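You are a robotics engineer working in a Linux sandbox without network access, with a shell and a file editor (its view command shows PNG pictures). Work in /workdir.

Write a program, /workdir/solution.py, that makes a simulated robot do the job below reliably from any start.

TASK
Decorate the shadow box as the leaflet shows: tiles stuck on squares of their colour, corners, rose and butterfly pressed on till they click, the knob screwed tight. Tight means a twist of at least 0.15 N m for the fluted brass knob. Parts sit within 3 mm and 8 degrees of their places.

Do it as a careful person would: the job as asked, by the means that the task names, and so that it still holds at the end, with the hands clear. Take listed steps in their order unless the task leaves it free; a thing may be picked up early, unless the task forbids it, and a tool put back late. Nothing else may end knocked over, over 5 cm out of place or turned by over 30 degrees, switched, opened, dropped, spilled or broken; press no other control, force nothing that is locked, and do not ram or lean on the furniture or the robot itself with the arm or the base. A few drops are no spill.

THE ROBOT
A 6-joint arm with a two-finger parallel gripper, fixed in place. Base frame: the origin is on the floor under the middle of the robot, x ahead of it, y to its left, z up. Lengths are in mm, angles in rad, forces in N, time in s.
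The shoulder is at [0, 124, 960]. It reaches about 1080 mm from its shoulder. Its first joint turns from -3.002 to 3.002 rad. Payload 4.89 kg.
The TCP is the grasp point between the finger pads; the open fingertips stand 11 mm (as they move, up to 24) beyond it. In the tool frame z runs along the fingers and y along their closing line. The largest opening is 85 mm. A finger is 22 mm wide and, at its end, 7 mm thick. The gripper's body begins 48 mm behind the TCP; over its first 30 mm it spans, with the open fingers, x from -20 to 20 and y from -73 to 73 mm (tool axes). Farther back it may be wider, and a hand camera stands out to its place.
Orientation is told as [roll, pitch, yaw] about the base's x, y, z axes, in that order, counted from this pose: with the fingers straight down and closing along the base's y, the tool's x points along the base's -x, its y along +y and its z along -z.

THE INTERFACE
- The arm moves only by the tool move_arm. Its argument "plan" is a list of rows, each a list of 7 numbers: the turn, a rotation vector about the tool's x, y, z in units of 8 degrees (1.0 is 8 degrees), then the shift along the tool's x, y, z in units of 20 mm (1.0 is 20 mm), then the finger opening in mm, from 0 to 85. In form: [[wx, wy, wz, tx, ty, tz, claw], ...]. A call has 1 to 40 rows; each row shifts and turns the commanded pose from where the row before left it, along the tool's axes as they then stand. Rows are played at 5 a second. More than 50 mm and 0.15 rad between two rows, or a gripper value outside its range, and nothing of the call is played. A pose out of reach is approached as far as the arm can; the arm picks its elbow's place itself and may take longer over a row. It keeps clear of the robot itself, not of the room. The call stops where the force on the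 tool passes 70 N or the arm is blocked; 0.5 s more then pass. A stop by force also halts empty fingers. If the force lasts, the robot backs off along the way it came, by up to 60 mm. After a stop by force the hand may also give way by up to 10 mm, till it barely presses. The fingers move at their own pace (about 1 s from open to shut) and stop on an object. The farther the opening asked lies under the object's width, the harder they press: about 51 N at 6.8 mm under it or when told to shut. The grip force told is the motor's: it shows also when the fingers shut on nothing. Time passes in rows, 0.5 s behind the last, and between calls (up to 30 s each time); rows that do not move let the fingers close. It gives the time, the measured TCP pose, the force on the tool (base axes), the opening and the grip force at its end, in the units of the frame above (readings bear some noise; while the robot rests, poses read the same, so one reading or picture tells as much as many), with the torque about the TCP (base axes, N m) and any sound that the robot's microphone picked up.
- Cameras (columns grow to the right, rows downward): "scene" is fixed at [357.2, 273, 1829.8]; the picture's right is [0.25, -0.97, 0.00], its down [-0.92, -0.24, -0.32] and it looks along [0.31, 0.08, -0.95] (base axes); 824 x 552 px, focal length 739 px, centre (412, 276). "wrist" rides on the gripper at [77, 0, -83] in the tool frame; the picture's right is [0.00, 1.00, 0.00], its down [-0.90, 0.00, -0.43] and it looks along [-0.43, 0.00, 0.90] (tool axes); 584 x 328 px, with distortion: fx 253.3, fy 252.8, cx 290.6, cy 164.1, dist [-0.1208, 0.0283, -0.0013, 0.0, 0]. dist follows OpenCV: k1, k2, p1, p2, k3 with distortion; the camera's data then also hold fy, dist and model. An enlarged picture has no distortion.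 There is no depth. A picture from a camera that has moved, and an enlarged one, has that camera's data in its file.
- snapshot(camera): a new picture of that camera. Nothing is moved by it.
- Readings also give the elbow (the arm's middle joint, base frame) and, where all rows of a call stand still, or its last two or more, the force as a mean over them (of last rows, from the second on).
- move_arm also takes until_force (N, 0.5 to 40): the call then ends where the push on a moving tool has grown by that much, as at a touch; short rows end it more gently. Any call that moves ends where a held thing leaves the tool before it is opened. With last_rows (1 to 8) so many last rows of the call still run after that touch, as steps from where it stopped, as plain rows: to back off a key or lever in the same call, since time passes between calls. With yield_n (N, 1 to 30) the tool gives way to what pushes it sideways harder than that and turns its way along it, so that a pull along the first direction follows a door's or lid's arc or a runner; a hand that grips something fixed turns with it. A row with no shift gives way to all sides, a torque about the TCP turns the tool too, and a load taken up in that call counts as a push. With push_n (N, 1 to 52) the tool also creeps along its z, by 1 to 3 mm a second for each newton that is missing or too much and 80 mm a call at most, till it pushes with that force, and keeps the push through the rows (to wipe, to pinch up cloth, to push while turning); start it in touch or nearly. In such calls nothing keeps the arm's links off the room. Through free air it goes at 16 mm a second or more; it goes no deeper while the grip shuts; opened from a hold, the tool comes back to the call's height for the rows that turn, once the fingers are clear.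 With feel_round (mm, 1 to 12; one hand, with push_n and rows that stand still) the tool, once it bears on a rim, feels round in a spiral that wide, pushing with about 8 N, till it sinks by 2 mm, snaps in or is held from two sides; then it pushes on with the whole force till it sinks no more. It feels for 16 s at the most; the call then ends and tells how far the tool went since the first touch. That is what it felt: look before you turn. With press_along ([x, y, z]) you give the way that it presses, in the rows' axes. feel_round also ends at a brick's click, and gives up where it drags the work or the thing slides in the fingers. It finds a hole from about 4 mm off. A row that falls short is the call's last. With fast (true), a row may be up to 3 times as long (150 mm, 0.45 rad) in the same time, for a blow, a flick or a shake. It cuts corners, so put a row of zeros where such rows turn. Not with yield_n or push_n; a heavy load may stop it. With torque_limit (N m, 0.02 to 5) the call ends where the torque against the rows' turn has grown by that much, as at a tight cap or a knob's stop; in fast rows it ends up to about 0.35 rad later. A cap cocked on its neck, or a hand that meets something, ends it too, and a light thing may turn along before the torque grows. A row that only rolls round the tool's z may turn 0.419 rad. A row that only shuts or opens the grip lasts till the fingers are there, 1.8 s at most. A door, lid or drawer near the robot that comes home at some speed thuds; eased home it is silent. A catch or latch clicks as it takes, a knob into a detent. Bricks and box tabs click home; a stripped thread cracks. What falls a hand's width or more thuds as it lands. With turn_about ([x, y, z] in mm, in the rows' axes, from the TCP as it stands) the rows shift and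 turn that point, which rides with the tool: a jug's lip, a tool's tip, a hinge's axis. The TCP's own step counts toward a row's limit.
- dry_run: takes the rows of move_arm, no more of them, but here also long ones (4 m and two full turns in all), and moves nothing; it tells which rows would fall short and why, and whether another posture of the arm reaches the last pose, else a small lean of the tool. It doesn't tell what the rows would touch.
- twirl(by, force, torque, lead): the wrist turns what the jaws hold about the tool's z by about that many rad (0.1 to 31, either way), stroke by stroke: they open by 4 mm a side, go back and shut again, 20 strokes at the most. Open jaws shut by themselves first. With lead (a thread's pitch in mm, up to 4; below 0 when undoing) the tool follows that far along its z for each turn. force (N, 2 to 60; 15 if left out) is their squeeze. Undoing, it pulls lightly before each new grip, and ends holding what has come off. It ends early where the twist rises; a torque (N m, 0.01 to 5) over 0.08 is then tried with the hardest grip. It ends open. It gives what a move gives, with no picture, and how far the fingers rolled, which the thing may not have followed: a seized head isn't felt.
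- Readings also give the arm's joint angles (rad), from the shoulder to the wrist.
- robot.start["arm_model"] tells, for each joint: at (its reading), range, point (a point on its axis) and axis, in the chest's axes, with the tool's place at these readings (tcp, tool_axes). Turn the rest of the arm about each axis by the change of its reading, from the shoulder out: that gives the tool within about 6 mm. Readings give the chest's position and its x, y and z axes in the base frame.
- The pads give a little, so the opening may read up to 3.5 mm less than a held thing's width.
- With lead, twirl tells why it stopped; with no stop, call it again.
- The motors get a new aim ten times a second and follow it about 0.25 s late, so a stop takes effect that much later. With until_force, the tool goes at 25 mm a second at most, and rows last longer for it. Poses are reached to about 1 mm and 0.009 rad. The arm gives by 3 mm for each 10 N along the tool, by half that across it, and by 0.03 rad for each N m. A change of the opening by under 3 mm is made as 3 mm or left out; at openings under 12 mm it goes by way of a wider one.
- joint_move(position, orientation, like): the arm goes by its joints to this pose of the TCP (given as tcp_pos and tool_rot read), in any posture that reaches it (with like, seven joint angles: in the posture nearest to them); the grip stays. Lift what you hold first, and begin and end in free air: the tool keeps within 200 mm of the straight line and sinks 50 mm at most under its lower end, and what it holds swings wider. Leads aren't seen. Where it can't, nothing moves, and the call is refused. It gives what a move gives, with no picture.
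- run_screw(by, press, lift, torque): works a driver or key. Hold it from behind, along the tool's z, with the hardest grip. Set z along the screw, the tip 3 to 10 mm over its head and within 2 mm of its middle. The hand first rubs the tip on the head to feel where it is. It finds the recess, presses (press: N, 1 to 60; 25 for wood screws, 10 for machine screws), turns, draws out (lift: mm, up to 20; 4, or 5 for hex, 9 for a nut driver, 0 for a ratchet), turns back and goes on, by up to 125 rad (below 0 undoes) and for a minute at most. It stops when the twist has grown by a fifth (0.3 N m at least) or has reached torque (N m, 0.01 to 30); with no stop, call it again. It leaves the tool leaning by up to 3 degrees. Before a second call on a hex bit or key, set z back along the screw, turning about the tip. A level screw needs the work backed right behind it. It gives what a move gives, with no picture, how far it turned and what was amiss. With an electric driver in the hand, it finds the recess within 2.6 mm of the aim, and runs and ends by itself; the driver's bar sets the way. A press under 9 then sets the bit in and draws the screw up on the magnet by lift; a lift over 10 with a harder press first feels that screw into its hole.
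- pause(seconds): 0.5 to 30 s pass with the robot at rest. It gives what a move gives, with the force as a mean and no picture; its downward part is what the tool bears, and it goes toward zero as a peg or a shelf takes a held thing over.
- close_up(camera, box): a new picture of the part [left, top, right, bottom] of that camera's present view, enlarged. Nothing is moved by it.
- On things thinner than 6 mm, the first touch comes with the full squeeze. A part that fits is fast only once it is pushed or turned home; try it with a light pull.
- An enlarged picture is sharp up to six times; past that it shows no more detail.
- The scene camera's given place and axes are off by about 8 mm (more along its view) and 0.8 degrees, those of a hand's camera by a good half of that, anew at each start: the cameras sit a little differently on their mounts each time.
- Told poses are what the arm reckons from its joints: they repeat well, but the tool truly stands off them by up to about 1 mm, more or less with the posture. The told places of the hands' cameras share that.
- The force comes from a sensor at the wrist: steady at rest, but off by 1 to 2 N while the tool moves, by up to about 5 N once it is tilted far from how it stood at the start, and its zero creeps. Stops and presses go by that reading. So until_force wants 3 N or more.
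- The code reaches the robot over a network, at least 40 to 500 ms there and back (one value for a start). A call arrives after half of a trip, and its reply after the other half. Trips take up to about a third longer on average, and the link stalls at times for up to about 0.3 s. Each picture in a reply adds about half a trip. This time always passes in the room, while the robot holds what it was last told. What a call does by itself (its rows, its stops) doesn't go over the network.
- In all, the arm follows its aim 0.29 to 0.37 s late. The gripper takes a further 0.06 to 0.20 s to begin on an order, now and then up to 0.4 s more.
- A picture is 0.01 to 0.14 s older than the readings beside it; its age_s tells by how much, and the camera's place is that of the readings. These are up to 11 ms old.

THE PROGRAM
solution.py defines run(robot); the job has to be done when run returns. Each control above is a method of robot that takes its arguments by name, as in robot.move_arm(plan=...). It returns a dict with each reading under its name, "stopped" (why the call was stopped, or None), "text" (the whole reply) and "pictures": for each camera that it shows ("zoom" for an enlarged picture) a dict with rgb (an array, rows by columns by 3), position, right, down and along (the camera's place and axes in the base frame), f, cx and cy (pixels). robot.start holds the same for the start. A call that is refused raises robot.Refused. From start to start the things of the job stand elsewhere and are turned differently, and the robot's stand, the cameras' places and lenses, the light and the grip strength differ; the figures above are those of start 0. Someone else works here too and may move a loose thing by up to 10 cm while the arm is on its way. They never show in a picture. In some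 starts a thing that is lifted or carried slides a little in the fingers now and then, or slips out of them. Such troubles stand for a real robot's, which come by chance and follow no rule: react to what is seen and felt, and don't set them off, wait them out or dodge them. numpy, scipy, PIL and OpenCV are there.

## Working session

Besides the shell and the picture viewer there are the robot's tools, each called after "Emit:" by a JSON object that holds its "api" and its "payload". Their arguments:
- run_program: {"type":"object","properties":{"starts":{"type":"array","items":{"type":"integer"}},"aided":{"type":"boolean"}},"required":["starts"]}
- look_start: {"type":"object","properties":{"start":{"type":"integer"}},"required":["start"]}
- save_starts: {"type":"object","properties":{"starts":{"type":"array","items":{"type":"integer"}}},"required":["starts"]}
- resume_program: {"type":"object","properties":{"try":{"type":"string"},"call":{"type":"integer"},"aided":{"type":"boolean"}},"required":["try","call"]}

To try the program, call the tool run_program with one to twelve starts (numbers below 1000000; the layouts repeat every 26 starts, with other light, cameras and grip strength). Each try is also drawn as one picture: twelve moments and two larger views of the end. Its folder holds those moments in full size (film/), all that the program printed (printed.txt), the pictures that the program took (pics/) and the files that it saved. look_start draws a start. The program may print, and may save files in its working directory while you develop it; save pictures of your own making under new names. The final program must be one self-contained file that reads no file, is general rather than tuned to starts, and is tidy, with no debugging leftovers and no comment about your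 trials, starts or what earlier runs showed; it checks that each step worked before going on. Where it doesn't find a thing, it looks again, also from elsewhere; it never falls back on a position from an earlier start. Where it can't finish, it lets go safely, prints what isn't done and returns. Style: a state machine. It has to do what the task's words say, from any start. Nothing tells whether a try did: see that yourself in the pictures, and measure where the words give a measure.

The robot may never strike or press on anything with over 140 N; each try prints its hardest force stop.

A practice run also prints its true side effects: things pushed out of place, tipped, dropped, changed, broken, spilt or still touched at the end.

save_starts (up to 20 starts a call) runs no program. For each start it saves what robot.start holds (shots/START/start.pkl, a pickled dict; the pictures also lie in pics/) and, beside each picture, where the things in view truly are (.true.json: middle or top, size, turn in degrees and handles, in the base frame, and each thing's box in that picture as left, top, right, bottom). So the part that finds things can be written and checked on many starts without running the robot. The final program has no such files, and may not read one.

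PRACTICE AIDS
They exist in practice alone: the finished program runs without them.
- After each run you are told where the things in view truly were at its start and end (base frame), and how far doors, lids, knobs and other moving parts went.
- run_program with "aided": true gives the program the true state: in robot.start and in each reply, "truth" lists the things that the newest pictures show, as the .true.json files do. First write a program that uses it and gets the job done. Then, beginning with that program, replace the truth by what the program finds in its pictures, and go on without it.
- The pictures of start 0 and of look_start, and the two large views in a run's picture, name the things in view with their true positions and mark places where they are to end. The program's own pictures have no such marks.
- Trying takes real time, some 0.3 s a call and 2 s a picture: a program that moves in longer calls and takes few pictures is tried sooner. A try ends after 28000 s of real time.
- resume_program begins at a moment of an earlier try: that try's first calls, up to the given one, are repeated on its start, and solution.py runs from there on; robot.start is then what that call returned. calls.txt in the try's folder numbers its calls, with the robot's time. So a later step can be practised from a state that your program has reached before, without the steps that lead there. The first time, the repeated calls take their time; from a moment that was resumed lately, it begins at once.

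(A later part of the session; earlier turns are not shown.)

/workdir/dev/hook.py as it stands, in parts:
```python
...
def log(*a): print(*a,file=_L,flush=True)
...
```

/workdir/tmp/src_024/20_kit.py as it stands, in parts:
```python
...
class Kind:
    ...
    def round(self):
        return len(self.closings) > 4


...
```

```bash
cd /workdir && cat src/90_job.py
```

```text
# ---------------------------------------------------------------- the job

PATIENCE = 180  # states gone through for one place before giving up
SURE = 2.0  # the score of a part that the robot itself has just put somewhere
PARKINGS = ((0, 200), (0.6, 200), (-0.1, 400), (-0.7, 200))  # the hand's bearing and height, from the shoulder
ORNAMENT_SIDE = ((-70, 330), (130, 330))
TILE_SIDE = ((130, -300), (-70, -300))
ELSEWHERE = ((-60, 0), (-40, 450), (240, -340), (240, 330))


class State(Enum):
    FIND_BOX = auto()
    MAKE_WAY = auto()
    SURVEY = auto()
    CHOOSE = auto()
    SEARCH = auto()
    LOCATE = auto()
    DRAG = auto()
    PICK = auto()
    LAY_DOWN = auto()
    AIM = auto()
    FASTEN = auto()
    PRESS = auto()
    RESCREW = auto()
    CHECK = auto()
    REVIEW = auto()
    RECOVER = auto()
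    LEAVE = auto()
    DONE = auto()


class Job:
    """The state machine: each state is a method that gives the next state."""

    def __init__(self, robot):
        self.robot = robot
        self.arm = Arm(robot)
        self.bench = Bench(np.eye(4), np.eye(4))
        self.planner = Planner(self.arm, self.bench)
        self.eyes = Eyes(robot, self.arm, self.bench, self.planner)
        self.hand = Hand(robot, self.arm, self.planner)
        self.part = self.place = self.way_round = self.last_grip = None
        self.effort = 0
        self.searches = 0
        self.troubles = []
        self.unreviewed = []
        self.parkings = list(PARKINGS)

    def run(self):
        state = State.FIND_BOX
        while state is not State.DONE:
            self.effort += 1
            if self.effort > PATIENCE:
                state = State.LEAVE
            try:
                state = getattr(self, state.name.lower())()
            except (Setback, self.robot.Refused) as why:
                print(f"{state.name}: {why}")
                state = State.DONE if state is State.LEAVE else State.RECOVER
        missing = [place.kind.name for place in self.bench.places if not place.done]
        print(f"Not done: {', '.join(missing) or 'anything'}." if missing or not self.bench.places
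              else "The box is decorated.")

    @property
    def seat(self):
        """The pose that the present part is to have."""
        return self.bench.box @ self.way_round

    def open_places(self, kind=None):
        """The empty places of the leaflet's present step."""
        places = [place for place in self.bench.places if not place.done]
        return [place for place in places if place.step == places[0].step and kind in (None, place.kind)]

    def trouble_with(self, part):
        """How often an attempt at this part, as it now lies, has failed."""
        changes = [difference(other.pose, part.pose) for other in self.troubles if other.kind is part.kind]
        if part.kind is TRIM:
            changes = [change for change in changes if abs(wrap(change[5], np.pi)) < 0.2]
        return sum(np.linalg.norm(change[:2]) < 15 for change in changes)

    def find_box(self):
        if not self.eyes.find_box():
            return State.MAKE_WAY
        colours = self.eyes.study_box()
        self.eyes.study_boards()
        self.bench.places = leaflet(colours)
        self.unreviewed = [place for place in self.bench.places if place.kind.tile]
        return State.SURVEY

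    def make_way(self):
        """The arm may hide the box from the fixed camera: it is drawn in, each time to another side."""
        arm = self.arm
        if not self.parkings:
            print("The box is not in sight.")
            return State.LEAVE
        bearing, rise = self.parkings.pop(0)
        parked = arm.kinematics.pose(arm.kinematics.base + 380 * heading(bearing) + rise * UP, -UP, 0)
        arm.move(self.planner.above(arm.aim, max(parked[2, 3] - arm.aim[2, 3], 0)), parked, step=25.0)
        return State.FIND_BOX

    def survey(self):
        for x, y in ORNAMENT_SIDE + TILE_SIDE:
            self.eyes.survey(apply(self.bench.desk, (x, y, 0)))
        return State.CHOOSE

    def choose(self):
        self.part = None
        if not self.open_places():
            return State.REVIEW if self.unreviewed else State.LEAVE
        parts = [part for part in self.bench.loose
                 if self.open_places(part.kind) and part.score > LIKELY and self.trouble_with(part) < 4]
        if not parts:
            return State.SEARCH
        self.part = max(parts, key=lambda part: part.score - 0.3 * self.trouble_with(part))
        return State.LOCATE

    def search(self):
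        sides = TILE_SIDE + ELSEWHERE + ORNAMENT_SIDE
        looks = list(product((0, 1.4, -1.4), sides if self.open_places()[0].kind.tile else sides[::-1]))
        if self.searches == len(looks):
            print(f"No {self.open_places()[0].kind.name} is to be found.")
            return State.LEAVE
        turn, (x, y) = looks[self.searches]
        self.searches += 1
        if self.searches % len(sides) == 0:
            self.troubles = []
        self.eyes.survey(apply(self.bench.desk, (x, y, 0)), turn, {place.kind for place in self.open_places()})
        return State.CHOOSE

    def locate(self):
        self.arm.claw = 85.0
        self.eyes.locate(self.part, self.trouble_with(self.part))
        return State.PICK

    def drag(self):
        part = self.part
        tool, point, step = self.planner.drag(part)
        self.hand.drag(tool, point, step)
        self.troubles.append(Part(part.kind, part.pose))
        part.pose, part.score = slid(part.pose, point, step), SURE
        return State.CHOOSE

    def pick(self):
        part, kind = self.part, self.part.form
        tool = self.planner.grasp(part, self.open_places(part.kind))
        failures = self.trouble_with(part)
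        if tool is None or failures == 2:
            return State.DRAG
        opening = opening_for(kind, inverse(tool) @ part.pose)
        self.hand.reach_for(tool, opening)
        seen, agreement = self.eyes.glance(*kind.face, part.pose, turns=kind.symmetry <= 4)
        if agreement < (0.35 if failures else 0.5) or np.linalg.norm(seen[:3, 3] - part.pose[:3, 3]) > 3:
            raise Setback(f"the {kind.name} is not where it was")
        self.hand.take(kind, seen @ inverse(part.pose) @ tool, seen)
        self.bench.loose.remove(part)
        level = tilt_of(part.pose) < (0.13 if part.score == SURE else 0.01)
        askew = opening > kind.width + 3 * GAP
        return State.AIM if kind.tile or level and not askew else State.LAY_DOWN

    def lay_down(self):
        self.bench.loose.append(Part(self.part.kind, self.hand.lay_down(), SURE))
        return State.CHOOSE

    def aim(self):
        hand, kind, fixed = self.hand, self.part.kind, self.bench.fixed()
        options = [(cost, seat, place) for place in self.open_places(kind)
                   for cost, seat in self.planner.seatings(place, hand.held, fixed)]
        if not options or lean_of(hand.held) > STRAIGHT:
            return State.LAY_DOWN
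        _, self.way_round, self.place = min(options, key=lambda option: option[0])
        tool = self.seat @ inverse(hand.held)
        hand.carry(self.planner.above(tool @ frame((0, 32, 0) if kind is TRIM else (-18, 0, 0)), 55))
        box = self.eyes.box_near(self.place)
        if box is None:
            self.eyes.find_box_again(hand.load)
            return State.AIM
        self.bench.box = self.eyes.box_by_mark(box, self.place)
        held, agreement = self.eyes.in_hand(kind, hand.held)
        if agreement < 0.5:
            raise Setback(f"the {kind.name} has slid in the fingers")
        hand.held = held
        return State.FASTEN

    def fasten(self):
        hand, kind = self.hand, self.part.kind
        if not kind.tile:
            hand.put_on(self.seat, self.place.entry)
        elif not hand.set_tile(self.seat):
            return State.AIM
        if kind is KNOB:
            hand.screw()
        elif kind in CLICKS:
            hand.press_home()
            self.arm.bear(TOUCH)
        self.part.pose, self.last_grip = self.seat, self.arm.pose
        if kind is TRIM or kind in CLICKS and hand.clicked:
            hand.let_go()
            return State.CHECK
        hand.let_go(kind.shape.height - kind.floor + 12)
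        return State.PRESS

    def press(self):
        hand, kind = self.hand, self.part.kind
        excess = hand.press_with_fingertips(self.seat)
        if kind in CLICKS and not hand.clicked:
            raise Setback(f"the {kind.name} does not click")
        if excess > 2.8 and kind is KNOB:
            return State.RESCREW
        if excess > 2.8:
            raise Setback(f"the {kind.name} stands too high")
        return State.CHECK

    def rescrew(self):
        self.effort += PATIENCE // 3
        self.hand.screw_again(self.last_grip)
        self.hand.let_go()
        return State.PRESS

    def check(self):
        self.verify(2.3 if self.part.kind.tile else 4)
        self.place.done = True
        self.effort = self.searches = 0
        return State.CHOOSE

    def review(self):
        """Tiles are only glued on, so each is looked at again after all the pressing and turning."""
        self.place = self.unreviewed.pop()
        self.way_round = self.place.seat
        self.eyes.overlook(self.seat[:3, 3])
        self.part, self.place.done = Part(self.place.kind, self.seat), False
        self.verify(3.2)
        self.place.done = True
        return State.CHOOSE

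    def verify(self, tolerance):
        """Makes sure that the present part shows in its place."""
        kind = self.part.kind
        box = self.eyes.box_near(self.place)
        if box is None:
            self.eyes.find_box_again(NOTHING)
        else:
            self.bench.box = box
        seen, agreement = self.eyes.on_seat(kind, self.seat)
        error = difference(seen, self.seat)
        if np.linalg.norm(error[:3]) > tolerance or abs(error[5]) > np.radians(7) or agreement < 0.2:
            if agreement > 0.3:
                self.bench.loose.append(Part(kind, seen, SURE))
                self.part = None
            raise Setback(f"the {kind.name} does not sit in its place")

    def recover(self):
        arm, hand, part = self.arm, self.hand, self.part
        if not self.bench.places:
            return State.MAKE_WAY
        if part is not None:
            last_seen = part.pose if hand.held is None else arm.pose @ hand.held
            if hand.holding:
                hand.lift()
                self.lay_down()
            else:
                self.troubles.append(Part(part.kind, part.pose))
                hand.let_go()
            self.part, arm.claw = None, 85.0
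            self.eyes.survey(last_seen[:3, 3], lost={place.kind for place in self.open_places()})
        return State.CHOOSE

    def leave(self):
        arm, hand = self.arm, self.hand
        if hand.holding:
            try:
                hand.lay_down()
            except Setback:
                arm.feel((self.bench.desk[2, 3] - arm.pose[2, 3]) * UP, TOUCH, step=3.0)
        hand.let_go()
        if self.bench.places:
            over_front = apply(self.bench.desk, (-120, 0, 280))
            arm.move(*self.planner.route(arm.kinematics.pose(over_front, -UP, 0)))
        return State.DONE


def run(robot):
    Job(robot).run()
```

```bash
cd /workdir && sed -n 60,75p runs/062_start333/calls.txt | cut -c1-260; grep -n 'PRESS' -A8 runs/062_start333/log.txt | head -30 | cut -c1-200; cat src/20_kit.py | sed -n '/def leaflet/,/^class Bench/p'
```

```text
60 126.7 s move_arm
61 128.1 s move_arm
62 129.7 s move_arm
63 132.0 s move_arm
64 133.2 s move_arm
65 134.5 s move_arm
66 135.9 s move_arm
67 137.8 s move_arm
68 141.2 s move_arm
69 143.2 s move_arm
70 145.3 s move_arm
71 145.5 s close_up
72 145.7 s close_up
73 149.1 s move_arm
74 149.2 s close_up
75 151.9 s move_arm
24:  PRESS #50 
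25-   bear 12.0 [-2.98 -0.43 11.7 ] z 798.3
26-   bear 4.0 [ 0.56 -0.17  3.06] z 798.4
27-   press_on 0.45
28-   fit[6] #71 BOX_TOP agree 0.81 d(tool) [ 0.44  0.24 -0.  ] [-0.   0.  -0.1] | truth d [-0.22  0.86  7.13] yaw -0.4 tilt 0
29-   fit[7] #72 TILE_SHAPE agree 0.80 d(tool) [-0.88  0.34  0.  ] [ 0. -0.  0.] | truth d [ 0.54  1.83 -1.32] yaw 89.6 tilt 0
30-   fit[8] #72 TILE_TOP agree 0.79 d(tool) [-0.93 -0.05  0.  ] [-0.   0.  -0.1] | truth d [ 0.62  1.45 -1.32] yaw -0.3 tilt 0
31-LOCATE #72 pink tile
32-   locate[9] #76 pink tile agree 0.99 [611.3 -48.6 738.2] yaw 10 tilt 0.0 | truth d [ 0.34  1.39 -0.25] yaw 89.7 tilt 0
--
43:  PRESS #100 
44-   bear 12.0 [-0.49  0.96 12.09] z 798.4
45-   bear 4.0 [0.45 0.25 3.19] z 798.5
46-   press_on 0.48
47-   fit[15] #121 BOX_TOP agree 0.88 d(tool) [ 0.17 -0.    0.  ] [ 0. -0. -0.] | truth d [-0.34  0.9   7.13] yaw -0.4 tilt 0
48-   fit[16] #122 TILE_TOP agree 0.89 d(tool) [-0.53  0.44 -0.  ] [-0.   0.   0.2] | truth d [-0.14  1.43 -0.32] yaw 0.4 tilt 0
49-   fit[17] #122 TILE_SHAPE agree 0.95 d(tool) [-0.98  0.82 -0.  ] [-0.   0.   0.5] | truth d [ 0.28  1.85 -0.32] yaw 90.1 tilt 0
50-LOCATE #122 pink tile
51-   locate[18] #126 pink tile agree 1.00 [ 735.2 -106.3  738.3] yaw 81 tilt 0.0 | truth d [ 0.19  1.74 -0.22] yaw 179.5 tilt 0
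--
62:  PRESS #150 
63-   bear 12.0 [-1.59 -1.08 10.55] z 798.2
64-   bear 4.0 [-0.69 -0.18  3.48] z 798.4
65-   press_on 0.44
66-   fit[24] #170 BOX_TOP agree 0.84 d(tool) [ 0.32 -0.07  0.  ] [-0.  -0.   0.1] | truth d [-0.12  0.65  7.13] yaw -0.4 tilt 0
67-   fit[25] #171 TILE_TOP agree 0.80 d(tool) [-0.51 -0.64 -0.  ] [ 0.   0.  -0.4] | truth d [ 0.25  0.31 -0.32] yaw 0.1 tilt 0
68-   fit[26] #171 TILE_SHAPE agree 0.78 d(tool) [-0.53 -1.06 -0.  ] [ 0.   0.  -0.2] | truth d [ 0.3  -0.11 -0.32] yaw 179.8 tilt 0
69-LOCATE #171 pink tile
70-   locate[27] #175 pink tile agree 0.99 [ 549.6 -247.5  729.6] yaw 74 tilt 0.0 | truth d [0.57 1.49 0.1 ] yaw 90.0 tilt 0
--
def leaflet(square_colours):
    """The places on the box, in the order of the leaflet's steps."""
    pegs = [(rotation(UP * yaw) @ (-109, -109, 0), yaw) for yaw in np.arange(4) * np.pi / 2]
    return ([Place(2, TILES[colour], frame((x, y, 0))) for (x, y), colour in zip(SQUARES, square_colours)]
            + [Place(3, CORNER, frame(origin, yaw=yaw), PIN.height) for origin, yaw in pegs]
            + [Place(4, TRIM, frame((0, 103, 0)), STUD_HEIGHT, (KEYHOLE, 0, 0)),
               Place(5, KNOB, frame((-28, 103, TRIM_SHAPE.height)), STUD_HEIGHT - TRIM_SHAPE.height),
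               Place(6, ROSE, frame((-30, -27.3, POST_TOP)), PIN.height),
               Place(6, BUTTERFLY, frame((30, 30, POST_TOP)), PIN.height)])
```

```bash
cd /workdir && cat src/75_planning.py
```

```text
# ---------------------------------------------------------------- planning moves

GAP = 4.5
HOVER = 45.0
STRAIGHT = 0.2
LINK_ROOM = (54, 54, 54, 56, 62, 68, 68, 70, 74)  # kept free round each point of Kinematics.links


@lru_cache(maxsize=None)
def grips(kind):
    """Poses of the tool in a part's frame, each with a lift off the ground and a cost; cheapest first."""
    found = []
    rises = (0, 2.5, 5, 7) if kind is KNOB else (0, 1.2, 2.4)
    for closing, lean, spot, rise in product(kind.closings, np.radians(np.arange(-180, 180, 5)), kind.spots, rises):
        if abs(lean) > 1.3 and kind not in (KNOB, ROSE):
            continue
        y = heading(np.radians(closing))
        z = rotation(y * lean) @ -UP
        x = np.cross(y, z)
        tip = np.array([spot, 0, kind.waist]) + (kind.waist - kind.floor) * z
        if abs(lean) <= 1.3 and kind is not KNOB:
            tip += x * np.sign(x[2]) * min(6, 15 * abs(lean))
            tip[2] = kind.floor + 11 * abs(x[2])
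        if kind.underside:
            z[2], tip[2] = -z[2], kind.shape.height - tip[2]
        cost = 10 * angle_between(z, -UP) + 2 * rise / rises[-1] + 0.05 * abs(spot)
        if kind.shape is TRIM_SHAPE:
            cost += 16 * abs(y[0])
        if kind is BUTTERFLY:
            cost += 4 * y[1] ** 2
            tip[2] += 1.5 * ramp(abs(y[1]), 0.3, 0.5)
        tool = frame(tip - tip_length(kind.width) * z, np.column_stack([np.cross(y, z), y, z]))
        found.append((cost, tool, rise))
    return sorted(found, key=lambda grip: grip[0])


def lean_of(held):
    """The angle between the fingers and the axis of a part, from its pose in the tool's frame."""
    return angle_between(held[:3, 2], -UP)


def opening_for(kind, held):
    """How wide the fingers open to go round a part; the trim may be taken askew."""
    skew = np.arcsin(abs(held[1, 0])) if kind.shape is TRIM_SHAPE else 0
    return round((kind.width + 2 * GAP + 14 * np.sin(skew)) / np.cos(skew), 1)


class Planner:
    """Chooses poses and ways that the arm reaches and that touch nothing."""

    def __init__(self, arm, bench):
        self.arm = arm
        self.kinematics = arm.kinematics
        self.bench = bench
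        self.link = np.array([ball(radius) for radius in LINK_ROOM])

    def room(self, tool, terrain, hand):
        """The least room to spare under the hand and the wrist."""
        points, wanted = hand
        links = self.kinematics.links(tool)[:, None] + self.link
        return min((terrain.room(apply(tool, points)) - wanted).min(), terrain.room(links).min())

    def free(self, tool, terrain, hand, margin=6.0):
        return self.kinematics.reaches(tool, margin) and self.room(tool, terrain, hand) >= 0

    def above(self, tool, lift):
        """The pose lifted, and drawn in where the arm would not reach it otherwise."""
        tool = shifted(tool, lift * UP)
        for _ in range(60):
            if self.kinematics.slack(tool) < 2:
                tool = shifted(tool, -2 * self.kinematics.outward(tool[:3, 3]))
        return tool

    def route(self, end, load=NOTHING):
        """Waypoints to a pose: up, across at the lowest safe height, and down."""
        kinematics, start = self.kinematics, self.arm.aim
        terrain = self.bench.crowded(10)
        np.maximum(terrain.cells, self.bench.desk[2, 3] + BOARD_HEIGHT + KNOB_SHAPE.height, out=terrain.cells)
        hand = np.vstack([hand_points(self.arm.width)[0], hand_points(self.arm.claw)[0], load]), 10.0
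        tips = np.array([apply(pose, (0, 0, TIP)) for pose in (start, end)])
        halfway = apply(inverse(self.bench.desk), tips.mean(0))
        front = apply(self.bench.desk, (-70, np.clip(halfway[1], -330, 330), 0))
        for height, detour in sorted(product((55, 70, 90, 115, 150, 200, 260, 330), (0, 1)),
                                     key=lambda option: option[0] + 70 * option[1]):
            heights = np.maximum(tips[:, 2], self.bench.desk[2, 3] + height)
            way = [self.above(pose, lift) for pose, lift in zip((start, end), heights - tips[:, 2])]
            if detour:
                turning = np.r_[front[:2], heights.mean() + TIP]
                way[1:1] = [kinematics.pose(turning, pose[:3, 2], kinematics.roll(pose)) for pose in way]
            legs = (pose for a, b in zip(way, way[1:]) for pose in kinematics.between(a, b, 15))
            if all(kinematics.slack(pose) > 0 and self.room(pose, terrain, hand) >= 0 for pose in legs):
                return way + [end]
        raise Setback("there is no clear way")

    def vantages(self, point, distance, sides=(0.0,), roll=0.0):
        """Tool poses that show a point to the hand camera, at these places across its picture."""
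        kinematics, terrain = self.kinematics, self.bench.crowded(10)
        sight = self.bench.fixed()
        hand = hand_points(self.arm.claw)[0], 22.0
        options = []
        for lean, turn, far in product(np.arange(-0.3, 1.0, 0.1), np.linspace(-2.8, 2.8, 15), (1, 1.3, 1.7)):
            tool = kinematics.pose(point + 150 * UP, unit(np.tan(lean) * kinematics.outward(point) - UP), turn)
            tools = [shifted(tool, point - apply(tool @ MOUNT, far * distance * unit((side / far, -0.18, 1))))
                     for side in sides]
            eyes = np.array([apply(pose, MOUNT[:3, 3]) for pose in tools])
            rays = point + (eyes - point) * np.linspace(0.1, 1, 30)[:, None, None]
            cost = (3 * max(angle_between(eyes.mean(0) - point, UP), 0.3) + abs(lean) + 0.4 * abs(turn - roll)
                    + 2 * (sight.room(rays).min(0) < 8).sum() + 6 * far)
            options.append((cost, tools))
        for _, tools in sorted(options, key=lambda option: option[0]):
            if all(self.free(tool, terrain, hand) for tool in tools):
                return tools
        raise Setback("there is nowhere to look from")

    def seatings(self, place, held, terrain):
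        """The ways round, as poses in the box's frame, in which a part held like this can be put on; best first."""
        kind, found = place.kind, []
        hand = hand_points(kind.width + 2 * GAP)
        for yaw in np.arange(kind.symmetry) * 2 * np.pi / kind.symmetry:
            seat = place.seat @ frame(yaw=yaw)
            tool = self.bench.box @ seat @ inverse(held)
            roll = self.kinematics.roll(tool)
            if abs(roll) < self.kinematics.max_roll - 0.08 and self.free(shifted(tool, 2 * UP), terrain, hand, 10):
                found.append((0.3 * abs(roll), seat))
        return sorted(found, key=lambda option: option[0])

    def grasp(self, part, places):
        """The tool pose in which a part is best taken, if the fingers can get at it."""
        terrains = self.bench.fixed(), self.bench.crowded(3, without=part)
        return self.best_grip(part.form, part.pose, places, terrains)[1]

    def best_grip(self, kind, pose, places, terrains, best_cost=np.inf):
        """The cost and the tool pose of the best grip; best is one that also serves to put the part on."""
        fixed, crowded = terrains
        shut = hand_points(kind.width)
        best = None
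        for cost, grip, rise in grips(kind):
            if cost >= best_cost:
                break
            tool = shifted(pose @ grip, rise * UP)
            if tool[2, 2] > -0.4 or not self.free(tool, fixed, shut):
                continue
            held = inverse(tool) @ pose
            hand = hand_points(opening_for(kind, held))
            way_in = [tool @ frame((0, 0, -back)) for back in (0, 8, 20, HOVER)]
            cost += 0.3 * abs(self.kinematics.roll(tool)) + 0.5 * angle_between(tool[:3, 2], -UP)
            if cost >= best_cost or not all(self.free(step, fixed, hand) for step in way_in):
                continue
            cost += 2 * max((crowded.room(apply(step, hand[0])) < 0).sum() for step in way_in)
            direct = places if lean_of(held) < STRAIGHT else []
            cost += min((seat[0] for place in direct for seat in self.seatings(place, held, fixed)), default=4)
            camera_beneath = held[0, 2] < 0 and lean_of(held) > 1
            cost += 8 * camera_beneath
            if cost < best_cost:
                best_cost, best = cost, tool
        return best_cost, best

    def fingertips_on(self, point, step, terrain):
        """The most upright tool pose in which the shut fingertips can touch a point and take it a step along."""
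        kinematics, hand = self.kinematics, hand_points(0)
        for lean, side, roll in product(np.arange(0, 1.1, 0.15), (0, 0.7, -0.7), (0, 0.8, -0.8, 1.6, -1.6, 2.4, -2.4)):
            outward = rotation(UP * (side - step[5] / 2)) @ kinematics.outward(point)
            tool = kinematics.pose(point, unit(np.tan(lean) * outward - UP), roll)
            tips = apply(tool, grid([-11, 11], [-7, 7], [tip_length(0)]))
            tool = shifted(tool, point - tips[tips[:, 2] < tips[:, 2].min() + 0.5].mean(0))
            if all(self.free(shifted(slid(tool, point, step * share), up * UP), terrain, hand)
                   for share, up in ((0, 1), (1, 1), (0.5, 1), (0, 20))):
                return tool
        return None

    def ways_out(self, part, obstacles):
        """The steps that would take a part onto open ground where the fingers get at it."""
        kind, crowded = part.form, self.bench.crowded(2, without=part)
        some_grips = [(shifted(grip, rise * UP), hand_points(opening_for(kind, inverse(grip))))
                      for _, grip, rise in grips(kind)[::1 + len(grips(kind)) // 120]]
        shifts, turns = np.arange(-75, 76, 15), np.arange(-1.5, 1.6, 0.3) if kind is TRIM else [0]
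        steps = grid(shifts, shifts, [0], [0], [0], turns)
        poses = [nudged(part.pose, step) for step in steps]
        return steps[[obstacles.overlap(kind.shape, pose) < 0.05 and self.bench.on_table(pose[:3, 3], 25)
                      and any(self.free(pose @ grip, crowded, hand) for grip, hand in some_grips) for pose in poses]]

    def drag(self, part):
        """How to slide a part toward where the fingers get at it: the tool's pose, the spot touched, its step."""
        kind, obstacles = part.kind, self.bench.crowded(0, without=part)
        toward_robot = np.r_[-150 * self.kinematics.outward(part.pose[:3, 3]), 0, 0, 0]
        goals = np.vstack([self.ways_out(part, obstacles), toward_robot])
        top, options = kind.shape.height * (tilt_of(part.pose) < 2), []
        for length, spot, way in product((25, 45), (0, -48, 48) if kind is TRIM else (0,), np.radians(ANY_WAY)):
            point, shift = apply(part.pose, (spot, 0, top)), length * heading(way)
            trailing = np.cross(spot * part.pose[:3, 0], shift)[2] / (spot ** 2 + kind.shape.radius ** 2 / 2)
            step = np.r_[shift, trailing * UP]
            sweep = [slid(part.pose, point, step * share) for share in (0.25, 0.5, 0.75, 1)]
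            left = np.linalg.norm((goals - difference(sweep[-1], part.pose)) * (1, 1, 1, 0, 0, 60), axis=1)
            overlap = np.mean([obstacles.overlap(kind.shape, pose) for pose in sweep])
            if overlap < 1 and self.bench.on_table(sweep[-1][:3, 3], 25):
                options.append((np.sort(left)[:12].mean() + 150 * overlap, point, step))
        for _, point, step in sorted(options, key=lambda option: option[0]):
            tool = self.fingertips_on(point, step, obstacles)
            if tool is not None:
                return tool, point, step
        raise Setback(f"the fingers cannot get at the {kind.name}")

    def clear_spots(self, kind, near, terrain):
        """Spots of level ground in easy reach on which a part may be laid, best first."""
        bench, kinematics = self.bench, self.kinematics
        local = grid(np.arange(-120, 81, 12), np.arange(-440, 441, 12), [0])
        spots = apply(bench.desk, local)
        spots[:, 2] = terrain.height(spots)
        level = terrain.level_round(spots)
        costs = (np.linalg.norm(spots - near, axis=1) + abs(local[:, 0] + 30)
                 + 25 * np.maximum(max(kind.shape.radius + 10, 45) - level, 0))
        return [spots[k] for k in np.argsort(costs)
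                if level[k] > kind.width / 2 + 3 and not bench.over_box(spots[k])
                and spots[k, 2] < bench.desk[2, 3] + BOARD_HEIGHT + 1
                and kinematics.slack(kinematics.pose(spots[k] + 40 * UP, -UP, 0)) > 25]

    def resting_place(self, kind, held):
        """A tool pose that lays the held part down upright, else so that it tips upright, else anyhow."""
        kinematics, terrain = self.kinematics, self.bench.crowded(4)
        hand = hand_points(kind.width + 2 * GAP)
        spots = self.clear_spots(kind, (self.arm.pose @ held)[:3, 3], terrain)[:120:3]
        hinge = unit(np.cross(inverse(held)[:3, 2], -UP))
        tilts = (0, 0.15, 1.57) if kind is KNOB else (0, 0.5, 0.9, 1.05, 1.15, 1.25, 1.57)
        tilts, fall = (tilts[-1:], kind.shape.radius) if kind.underside else (tilts, 0)
        for tilt, spot in product(tilts + (lean_of(held),), spots):
            options = []
            for yaw in np.radians(ANY_WAY):
                pose = frame(axes=rotation(UP * yaw) @ rotation(hinge * tilt))
                under = np.r_[apply(pose, kind.shape.middle)[:2], apply(pose, kind.shape.corners)[:, 2].min()]
                pose = shifted(pose, spot - under + pose[:3, 2] * (fall, fall, 0))
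                tool = pose @ inverse(held)
                if (tool[2, 2] < -0.25 and abs(terrain.height(apply(pose, kind.shape.points)) - spot[2]).max() < 0.1
                        and all(self.free(shifted(tool, up * UP), terrain, hand) for up in (3, HOVER))):
                    options.append((abs(kinematics.roll(tool)) + 5 * pose[:3, 2] @ kinematics.outward(spot), tool))
            if options:
                return min(options, key=lambda option: option[0])[1]
        raise Setback(f"there is no room to lay the {kind.name} down")
```

```bash
cd /workdir && for s in 329 332 333 338; do echo == $s; grep 'locate\[\|^LOCATE\|grasp open' runs/062_start$s/log.txt | grep -v '^LOCATE' | awk '{printf "%s ", $0; if (/grasp/) print ""}' | sed 's/| truth[^g]*grasp/ /g; s/ \+/ /g' | cut -c1-170; done; grep -n 'SQUARES' src/*.py | head -3
```

```text
== 329
 locate[0] #31 teal tile agree 1.00 [ 409. -479.5 738.7] yaw 68 tilt 0.0 open 31.0 lean 0 tooltilt 0 roll -0.8 slack 337 
 locate[9] #80 pink tile agree 0.99 [ 335. -603.4 738.7] yaw 58 tilt 0.0 open 31.0 lean 0 tooltilt 0 roll -0.8 slack 266 
 locate[18] #131 teal tile agree 0.91 [ 223.1 -503. 738.5] yaw -0 tilt 0.0 open 31.0 lean 0 tooltilt 0 roll 0.1 slack 403 
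 locate[27] #176 teal tile agree 0.99 [ 480.1 -502. 729.8] yaw 36 tilt 0.0 open 31.0 lean 10 tooltilt 10 roll 1.4 slack 276 
 locate[36] #237 teal tile agree 0.99 [ 275.5 -565.2 738.8] yaw 49 tilt 0.0 open 31.0 lean 0 tooltilt 0 roll -0.7 slack 325 
 locate[45] #287 pink tile agree 0.99 [ 419. -675.1 738.4] yaw 14 tilt 0.0 open 31.0 lean 0 tooltilt 0 roll 0.1 slack 163 
 locate[54] #338 pink tile agree 0.88 [ 264. -440.9 737.2] yaw 22 tilt 28.5 open 31.0 lean 5 tooltilt 24 roll -0.3 slack 549 
 locate[63] #394 teal tile agree 1.00 [ 424.8 -619.3 738.7] yaw 61 tilt 0.0 open 31.0 lean 0 tooltilt 0 roll -0.7 slack 209 
 locate[72] #450 pink tile agree 1.00 [ 362. -448.8 739. ] yaw 62 tilt 0.0 open 31.0 lean 0 tooltilt 0 roll -0.7 slack 391 
 locate[81] #514 pink tile agree 0.87 [ 286.8 -481.3 738.5] yaw 81 tilt 0.0 open 31.0 lean 0 tooltilt 0 roll 0.3 slack 400 
== 332
 locate[0] #31 pink tile agree 0.99 [617.2 219.2 738.1] yaw 28 tilt 0.0 open 31.0 lean 0 tooltilt 0 roll -0.3 slack 331 
 locate[9] #76 pink tile agree 0.99 [571.9 215.4 738.4] yaw 64 tilt 0.0 open 31.0 lean 0 tooltilt 0 roll 0.6 slack 376 
 locate[18] #125 pink tile agree 1.00 [709.2 135.2 738.4] yaw 52 tilt 0.0 open 31.0 lean 0 tooltilt 0 roll 0.7 slack 266 
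 locate[27] #189 pink tile agree 1.00 [593.1 40.3 738.9] yaw 19 tilt 0.0 open 31.0 lean 0 tooltilt 0 roll -0.5 slack 397 
 locate[36] #237 pink tile agree 1.00 [513.9 3.3 730. ] yaw 80 tilt 0.0 open 31.0 lean 5 tooltilt 5 roll 1.5 slack 477 
 locate[45] #295 teal tile agree 0.99 [504.6 215.1 738.2] yaw 5 tilt 4.0 open 31.0 lean 0 tooltilt 4 roll 0.1 slack 423 
 locate[54] #345 teal tile agree 1.00 [588.7 87.4 738.4] yaw 0 tilt 0.0 open 31.0 lean 0 tooltilt 0 roll -0.1 slack 396 
 locate[63] #395 teal tile agree 1.00 [640. 114.9 738.4] yaw 66 tilt 0.0 open 31.0 lean 0 tooltilt 0 roll 0.4 slack 339 
 locate[72] #445 teal tile agree 0.97 [465.9 67.6 738.6] yaw 85 tilt 0.0 open 31.0 lean 0 tooltilt 0 roll -0.1 slack 524 
 locate[81] #492 teal tile agree 0.92 [481.3 173.7 738.5] yaw -1 tilt 0.0 open 31.0 lean 0 tooltilt 0 roll 0.1 slack 478 
== 333
 locate[0] #31 teal tile agree 0.94 [ 556.2 -197.5 738.2] yaw 23 tilt 0.0 open 31.0 lean 0 tooltilt 0 roll 0.5 slack 397 
 locate[9] #76 pink tile agree 0.99 [611.3 -48.6 738.2] yaw 10 tilt 0.0 open 31.0 lean 0 tooltilt 0 roll -0.5 slack 377 
 locate[18] #126 pink tile agree 1.00 [ 735.2 -106.3 738.3] yaw 81 tilt 0.0 open 31.0 lean 0 tooltilt 0 roll -0.2 slack 245 
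 locate[27] #175 pink tile agree 0.99 [ 549.6 -247.5 729.6] yaw 74 tilt 0.0 open 31.0 lean 5 tooltilt 5 roll 1.2 slack 387 
 locate[36] #225 teal tile agree 1.00 [493.7 -83.2 734.9] yaw 38 tilt 20.8 open 31.0 lean 5 tooltilt 17 roll -1.2 slack 575 
 locate[38] #236 teal tile agree 0.72 [ 471.8 -106.1 729.6] yaw 31 tilt 0.0 open 31.0 lean 0 tooltilt 0 roll -1.1 slack 511 
 locate[47] #295 teal tile agree 0.95 [ 786.3 -165.3 734.7] yaw 34 tilt 21.9 open 31.0 lean 5 tooltilt 18 roll -0.9 slack 93 
 locate[56] #348 teal tile agree 0.99 [ 625.6 -234.9 735. ] yaw 45 tilt 20.8 open 31.0 lean 10 tooltilt 15 roll 0.0 slack 314 
 locate[65] #395 pink tile agree 0.99 [ 746.5 -226.5 737.5] yaw 39 tilt 0.0 open 31.0 lean 0 tooltilt 0 roll 0.4 slack 205 
 locate[74] #447 pink tile agree 0.77 [680.3 -22.1 732. ] yaw 0 tilt 10.4 open 31.0 lean 5 tooltilt 12 roll -0.2 slack 283 
 locate[76] #466 pink tile agree 1.00 [681.5 -20.2 734.1] yaw 6 tilt 22.5 open 31.0 lean 0 tooltilt 22 roll 1.4 slack 303 
 locate[85] #513 teal tile agree 0.97 [ 494.2 -196.5 734.4] yaw 83 tilt 23.3 open 31.0 lean 0 tooltilt 23 roll -0.7 slack 551 
== 338
 locate[0] #31 pink tile agree 1.00 [786.8 111.5 738.7] yaw 36 tilt 0.0 open 31.0 lean 0 tooltilt 0 roll -0.7 slack 192 
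 locate[9] #80 pink tile agree 1.00 [612.6 11.5 739.1] yaw 5 tilt 0.0 open 31.0 lean 0 tooltilt 0 roll -0.3 slack 378 
 locate[18] #130 teal tile agree 0.99 [609.6 67.8 738.8] yaw 37 tilt 0.0 open 31.0 lean 0 tooltilt 0 roll -0.8 slack 377 
 locate[27] #183 pink tile agree 1.00 [777.2 155.9 738.7] yaw 21 tilt 0.0 open 31.0 lean 0 tooltilt 0 roll -0.3 slack 194 
 locate[36] #239 teal tile agree 1.00 [788.3 68.5 739.1] yaw 21 tilt 0.0 open 31.0 lean 0 tooltilt 0 roll -0.5 slack 196 
 locate[45] #291 teal tile agree 1.00 [671.9 83.9 738.8] yaw 56 tilt 0.0 open 31.0 lean 0 tooltilt 0 roll 0.5 slack 312 
 locate[54] #346 teal tile agree 0.95 [676.9 170.2 738.1] yaw 76 tilt 0.0 open 31.0 lean 0 tooltilt 0 roll 0.3 slack 289 
 locate[63] #398 pink tile agree 1.00 [766. -44. 730.4] yaw 60 tilt 0.0 open 31.0 lean 35 tooltilt 35 roll -1.0 slack 141 
 locate[65] #415 pink tile agree 1.00 [663.2 -89.6 730.4] yaw 75 tilt 0.0 open 31.0 lean 0 tooltilt 0 roll -0.1 slack 321 
 locate[74] #470 pink tile agree 1.00 [808.2 -13.5 738.7] yaw 21 tilt 0.0 open 31.0 lean 0 tooltilt 0 roll -0.6 slack 179 
 locate[83] #519 teal tile agree 0.84 [535.1 58.3 729.7] yaw 15 tilt 0.0 open 31.0 lean 25 tooltilt 25 roll -0.3 slack 337 
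 locate[85] #536 teal tile agree 0.99 [651.2 55.5 738.8] yaw 75 tilt 0.0 open 31.0 lean 0 tooltilt 0 roll 0.1 slack 336 
src/20_kit.py:103:SQUARES = np.array([(-103, y) for y in range(-60, 61, 30)] + [(x, -103) for x in range(-60, 61, 30)], float)
src/20_kit.py:146:    return ([Place(2, TILES[colour], frame((x, y, 0))) for (x, y), colour in zip(SQUARES, square_colours)]
src/50_finding.py:98:    spots, pattern = peaks @ [cell, 1j * cell], SQUARES @ [1, 1j]
```

```bash
cd /workdir && sed -n '/def overlook/,/^    def [a-z_]*(/p;/def box_near/,/^    def [a-z_]*(/p;/def on_seat/,/^    def [a-z_]*(/p;/def find_box_again/,/^    def [a-z_]*(/p' src/80_eyes.py; sed -n '/def hand_points/,/^class\|^def [a-z_]*(/p;/^class Bench/,$p' src/70_terrain.py
```

```text
    def on_seat(self, kind, seat):
        """The pose of a part that was put on a seat, and the agreement."""
        picture = self.camera.look(apply(seat, kind.shape.middle), kind.shape.radius + 12)
        freedom = sliding(seat, 2, 0.1 if kind.symmetry <= 4 else 1e-4)
        return max((fit(shape, [View(picture, colours)], seat, freedom, 2.0)
                    for shape, colours in {kind.face, (kind.shape, kind.colours)}), key=lambda found: found[1])

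    def box_near(self, place):
    def box_near(self, place):
        """The box's pose as it shows from here round a place, unless it has been moved."""
        box = self.bench.box
        view = View(self.camera.look(apply(box, place.seat[:3, 3]), 400), ("light",))
        box, agreement = fit(BOX_TOP, [view], box, sliding(box, 3, 0.02), 3.0)
        return box if agreement > 0.5 else None

    def box_by_mark(self, box, place):
    def overlook(self, point):
        """Takes the open hand to where the camera looks down on a point."""
        self.arm.claw = 85.0
        tool, = self.planner.vantages(point, 220)
        self.arm.move(*self.planner.route(tool))

    def find_box_again(self, load):
    def find_box_again(self, load):
        """Finds the box after it has been moved."""
        box = self.bench.box
        tool, = self.planner.vantages(box[:3, 3], 440, roll=self.square_on(box[:3, 3]))
        self.arm.move(*self.planner.route(tool, load))
        picture = self.camera.look(box[:3, 3], 400)
        rough = find_frame(picture, box, 300, np.radians(np.arange(-44, 45, 2)))[1]
        box, agreement = fit(BOX_TOP, [View(picture, ("light",))], rough, sliding(rough, 5, 0.03), 5.0)
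        if agreement < 0.35:
            raise Setback("the box does not show")
        self.bench.box = box


def hand_points(opening):
    """Points round the gripper and its camera, and how much room each is to have beneath it."""
    tip, inner = tip_length(opening), opening / 2
    tips = grid(np.linspace(-11, 11, 7), [inner, inner + 4, inner + 8], [tip])
    finger = np.vstack([grid([-12, 0, 12], [inner, inner + 14], [tip - 15]),
                        grid([-16, 0, 16], [inner + 10, inner + 28], [tip - 36])])
    body = np.vstack([grid([-22, 22], [0, 30, 55 + opening / 4], [-45]),
                      grid([-22, 0, 22], [50, 72], [-78]), grid([-40, 40], [0, 30], [-80]),
                      ball(28) + (82, 0, -93), ball(28) + (-52, 0, -120)])
    points = np.vstack([tips, finger, body])
    room = np.repeat([0.5, 2.0, 5.0], [len(tips), len(finger), len(body)])
    return np.vstack([points, points * [1, -1, 1]]), np.r_[room, room]


class Terrain:
class Bench:
    """What is known of the table and the things on it."""

    def __init__(self, desk, box):
        self.desk = desk
        self.box = box
        self.places = []
        self.loose = []
        self.heaps = []

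    def ground(self, grow=0):
        """What a part may lie on."""
        terrain = Terrain(self.desk)
        for side in (-1, 1):
            board = raised(rectangle(*BOARD_HALF) + (0, side * BOARD_APART), BOARD_HEIGHT)
            terrain.add(apply(self.desk, board), max(grow - 1, 0))
        terrain.add(apply(self.box, raised(rectangle(BOX_HALF), -BOX_DEPTH)))
        terrain.add_shape(BOX_TOP, self.box, grow)
        return terrain

    def fixed(self, grow=1):
        """All that the hand must not touch."""
        terrain = self.ground(grow)
        for place in self.places:
            if place.done:
                terrain.add_shape(place.kind.shape, self.box @ place.seat, grow)
            elif place.entry:
                terrain.add(apply(self.box @ place.seat, raised(circle(POST_RADIUS), 0)), grow)
                if place.kind is KNOB:
                    terrain.add(apply(self.box @ place.seat, raised(circle(3), place.entry)), grow)
                else:
                    terrain.add_shape(PIN, self.box @ place.seat @ frame(place.pin), grow)
        for ledge in LEAFLET[1:]:
            terrain.add(apply(self.desk, np.vstack([ledge, ledge + (150, 0, 0)])), 10)
        for wall in (grid([TABLE[1, 0], 480], [-720, 720], [900]), grid([-420, 480], [TABLE[1, 1], 720], [900])):
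            terrain.add(apply(self.desk, wall))
        for heap in self.heaps:
            terrain.add(heap)
        return terrain

    def crowded(self, grow, without=None):
        """The same with the loose parts."""
        terrain = self.fixed(grow)
        for part in self.loose:
            if part is not without:
                terrain.add_shape(part.kind.shape, part.pose, grow + 2)
        return terrain

    def over_box(self, point, margin=0.0):
        return abs(apply(inverse(self.box), point)[:2]).max() < BOX_HALF + margin

    def on_table(self, point, margin=0.0):
        local = apply(inverse(self.desk), point)[..., :2]
        return np.all((local > TABLE[0] + margin) & (local < TABLE[1] - margin), axis=-1)
```

```bash
cd /workdir && ls dev; python - <<'E'
import glob,numpy as np
rows=[l.split() for f in glob.glob('runs/062*/log.txt') for l in open(f) if l.startswith('TAP lean')]
F=np.array([float(w[9]) for w in rows]); n=np.array([int(w[13]) for w in rows]); k=np.array([int(w[15]) for w in rows]); z=np.array([float(w[17]) for w in rows]); top=np.array([float(w[7]) for w in rows])
print(np.histogram(F,np.arange(0,4,.2))); print(np.bincount(n)); print([k[n==i].mean().round(1) for i in range(1,6)], k.max()); print(np.percentile(z,[1,10,50,90,99]), np.percentile(top,[0,1,50,99,100]))
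print(np.percentile((F-z)[F<1.9],[1,10,50,90,99]))
E
grep -l -i 'probe\|sideways' dev/*.py
```

```text
ba.py
base.py
boxm.py
brief.sh
build.sh
collect.py
drop.py
e1.py
flip.py
hook.py
lib.py
mont.py
ov.py
ov2.py
pics.py
pk.py
probe.py
resume.txt
shear.py
short.py
short2.py
slips.py
stick.py
sub.py
t1.py
t10.py
t11.py
t12.py
t13.py
t14.py
t15.py
t16.py
t17.py
t18.py
t19.py
t2.py
t20.py
t21.py
t3.py
t30.py
t31.py
t32.py
t33.py
t34.py
t35.py
t36.py
t37.py
t38.py
t4.py
t40.py
t41.py
t42.py
t43.py
t44.py
t45.py
t46.py
t47.py
t48.py
t49.py
t5.py
t6.py
t7.py
t8.py
t9.py
taps.py
taps2.py
tiles.py
v1.py
v2.py
v3.py
x1.py
x2.py
x3.py
x4.py
x5.py
(array([ 2,  7, 10,  1, 28, 72, 39, 24, 66, 50, 11, 24, 11, 29,  4,  5,  0,
        0,  0]), array([0. , 0.2, 0.4, 0.6, 0.8, 1. , 1.2, 1.4, 1.6, 1.8, 2. , 2.2, 2.4,
       2.6, 2.8, 3. , 3.2, 3.4, 3.6, 3.8]))
[  0 104  77  36  50 117]
[np.float64(15.6), np.float64(12.5), np.float64(14.3), np.float64(16.4), np.float64(20.9)] 25
[-1.2  -0.7  -0.3   0.17  0.7 ] [-0.7   -0.6    0.1    0.934  2.8  ]
[0.1   0.7   1.6   2.3   2.818]
dev/probe.py
dev/shear.py
```

```bash
cd /workdir && cat dev/probe.py | head -60; cat dev/sub.py
```

```text
CAP=3000
_survey=Job.survey
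def _s(j):
    r=_survey(j); b=j.bench
    b.places=[b.places[k] for k in (0,4,9)]
    return r
Job.survey=_s
def pull(j,f):
    arm=j.arm; arm.bear(f); arm.rest(5); z=arm.pose[2,3]; p0=arm.pose[:3,3]; out=['%.1f |'%arm.force[2]]
    for k in range(40):
        p=shifted(arm.aim,(0.6 if arm.force[2]<8 else 1.5)*UP); arm.play([p]*3)
        out.append('%.1f(%.1f)'%(arm.force[2],np.linalg.norm(arm.force[:2])))
        if arm.pose[2,3]-z>1.5: break
    log('PROBE pull',f,' '.join(out))
def topdrag(j,y,f,s):
    arm=j.arm; k=j.part.kind
    arm.grip(70); a=j.eyes.on_seat(k,j.part.pose)[0]; arm.grip(0)
    axes=swing(arm.aim[:3,2],-UP)@arm.aim[:3,:3]; tool=frame(apply(a,(9+tip_length(0))*UP),axes)
    arm.approach(shifted(tool,10*UP)); arm.tare(); arm.feel(-17*UP,3,step=1); arm.bear(f); arm.rest(4); out=['%.1f |'%arm.force[2]]; p0=arm.pose[:3,3]
    for n in range(5):
        arm.play([shifted(arm.aim,0.7*s*y)]*3); out.append('%.1f:%.1f/%.1f'%(s*(arm.pose[:3,3]-p0)@y,-s*arm.force@y,arm.force[2]))
    arm.move(shifted(arm.aim,30*UP),step=10); arm.grip(70); b=j.eyes.on_seat(k,a)[0]; j.part.pose=b
    log('PROBE drag',f,' '.join(out),'moved %.1f'%(s*(b-a)[:3,3]@y))
def _f(j):
    h=j.hand; arm=j.arm
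    for f in (6,15,35,10):
        h.lower_onto(j.seat); pull(j,f)
    h.lower_onto(j.seat); y=arm.pose[:3,1]*[1,1,0]; h.let_go(30); j.part.pose=j.seat
    for f,s in ((2,1),(5,-1),(10,1),(25,-1)): topdrag(j,y,f,s)
    h.let_go(); arm.grip(70); j.place.done=True; j.effort=0
    return State.CHOOSE
Job.fasten=_f
def _score(job): pass
def sub(f,*pairs):
    import glob
    f=glob.glob('/workdir/src/'+f+'*')[0] if f[0].isdigit() else f
    s=open(f).read()
    for a,b in zip(pairs[::2],pairs[1::2]):
        if isinstance(a,tuple):
            i=s.index(a[0]); j=s.index(a[1],i+1) if a[1] else len(s); s=s[:i]+b+s[j:]
        else:
            assert a in s,(f,a); s=s.replace(a,b)
    open(f,'w').write(s)
```

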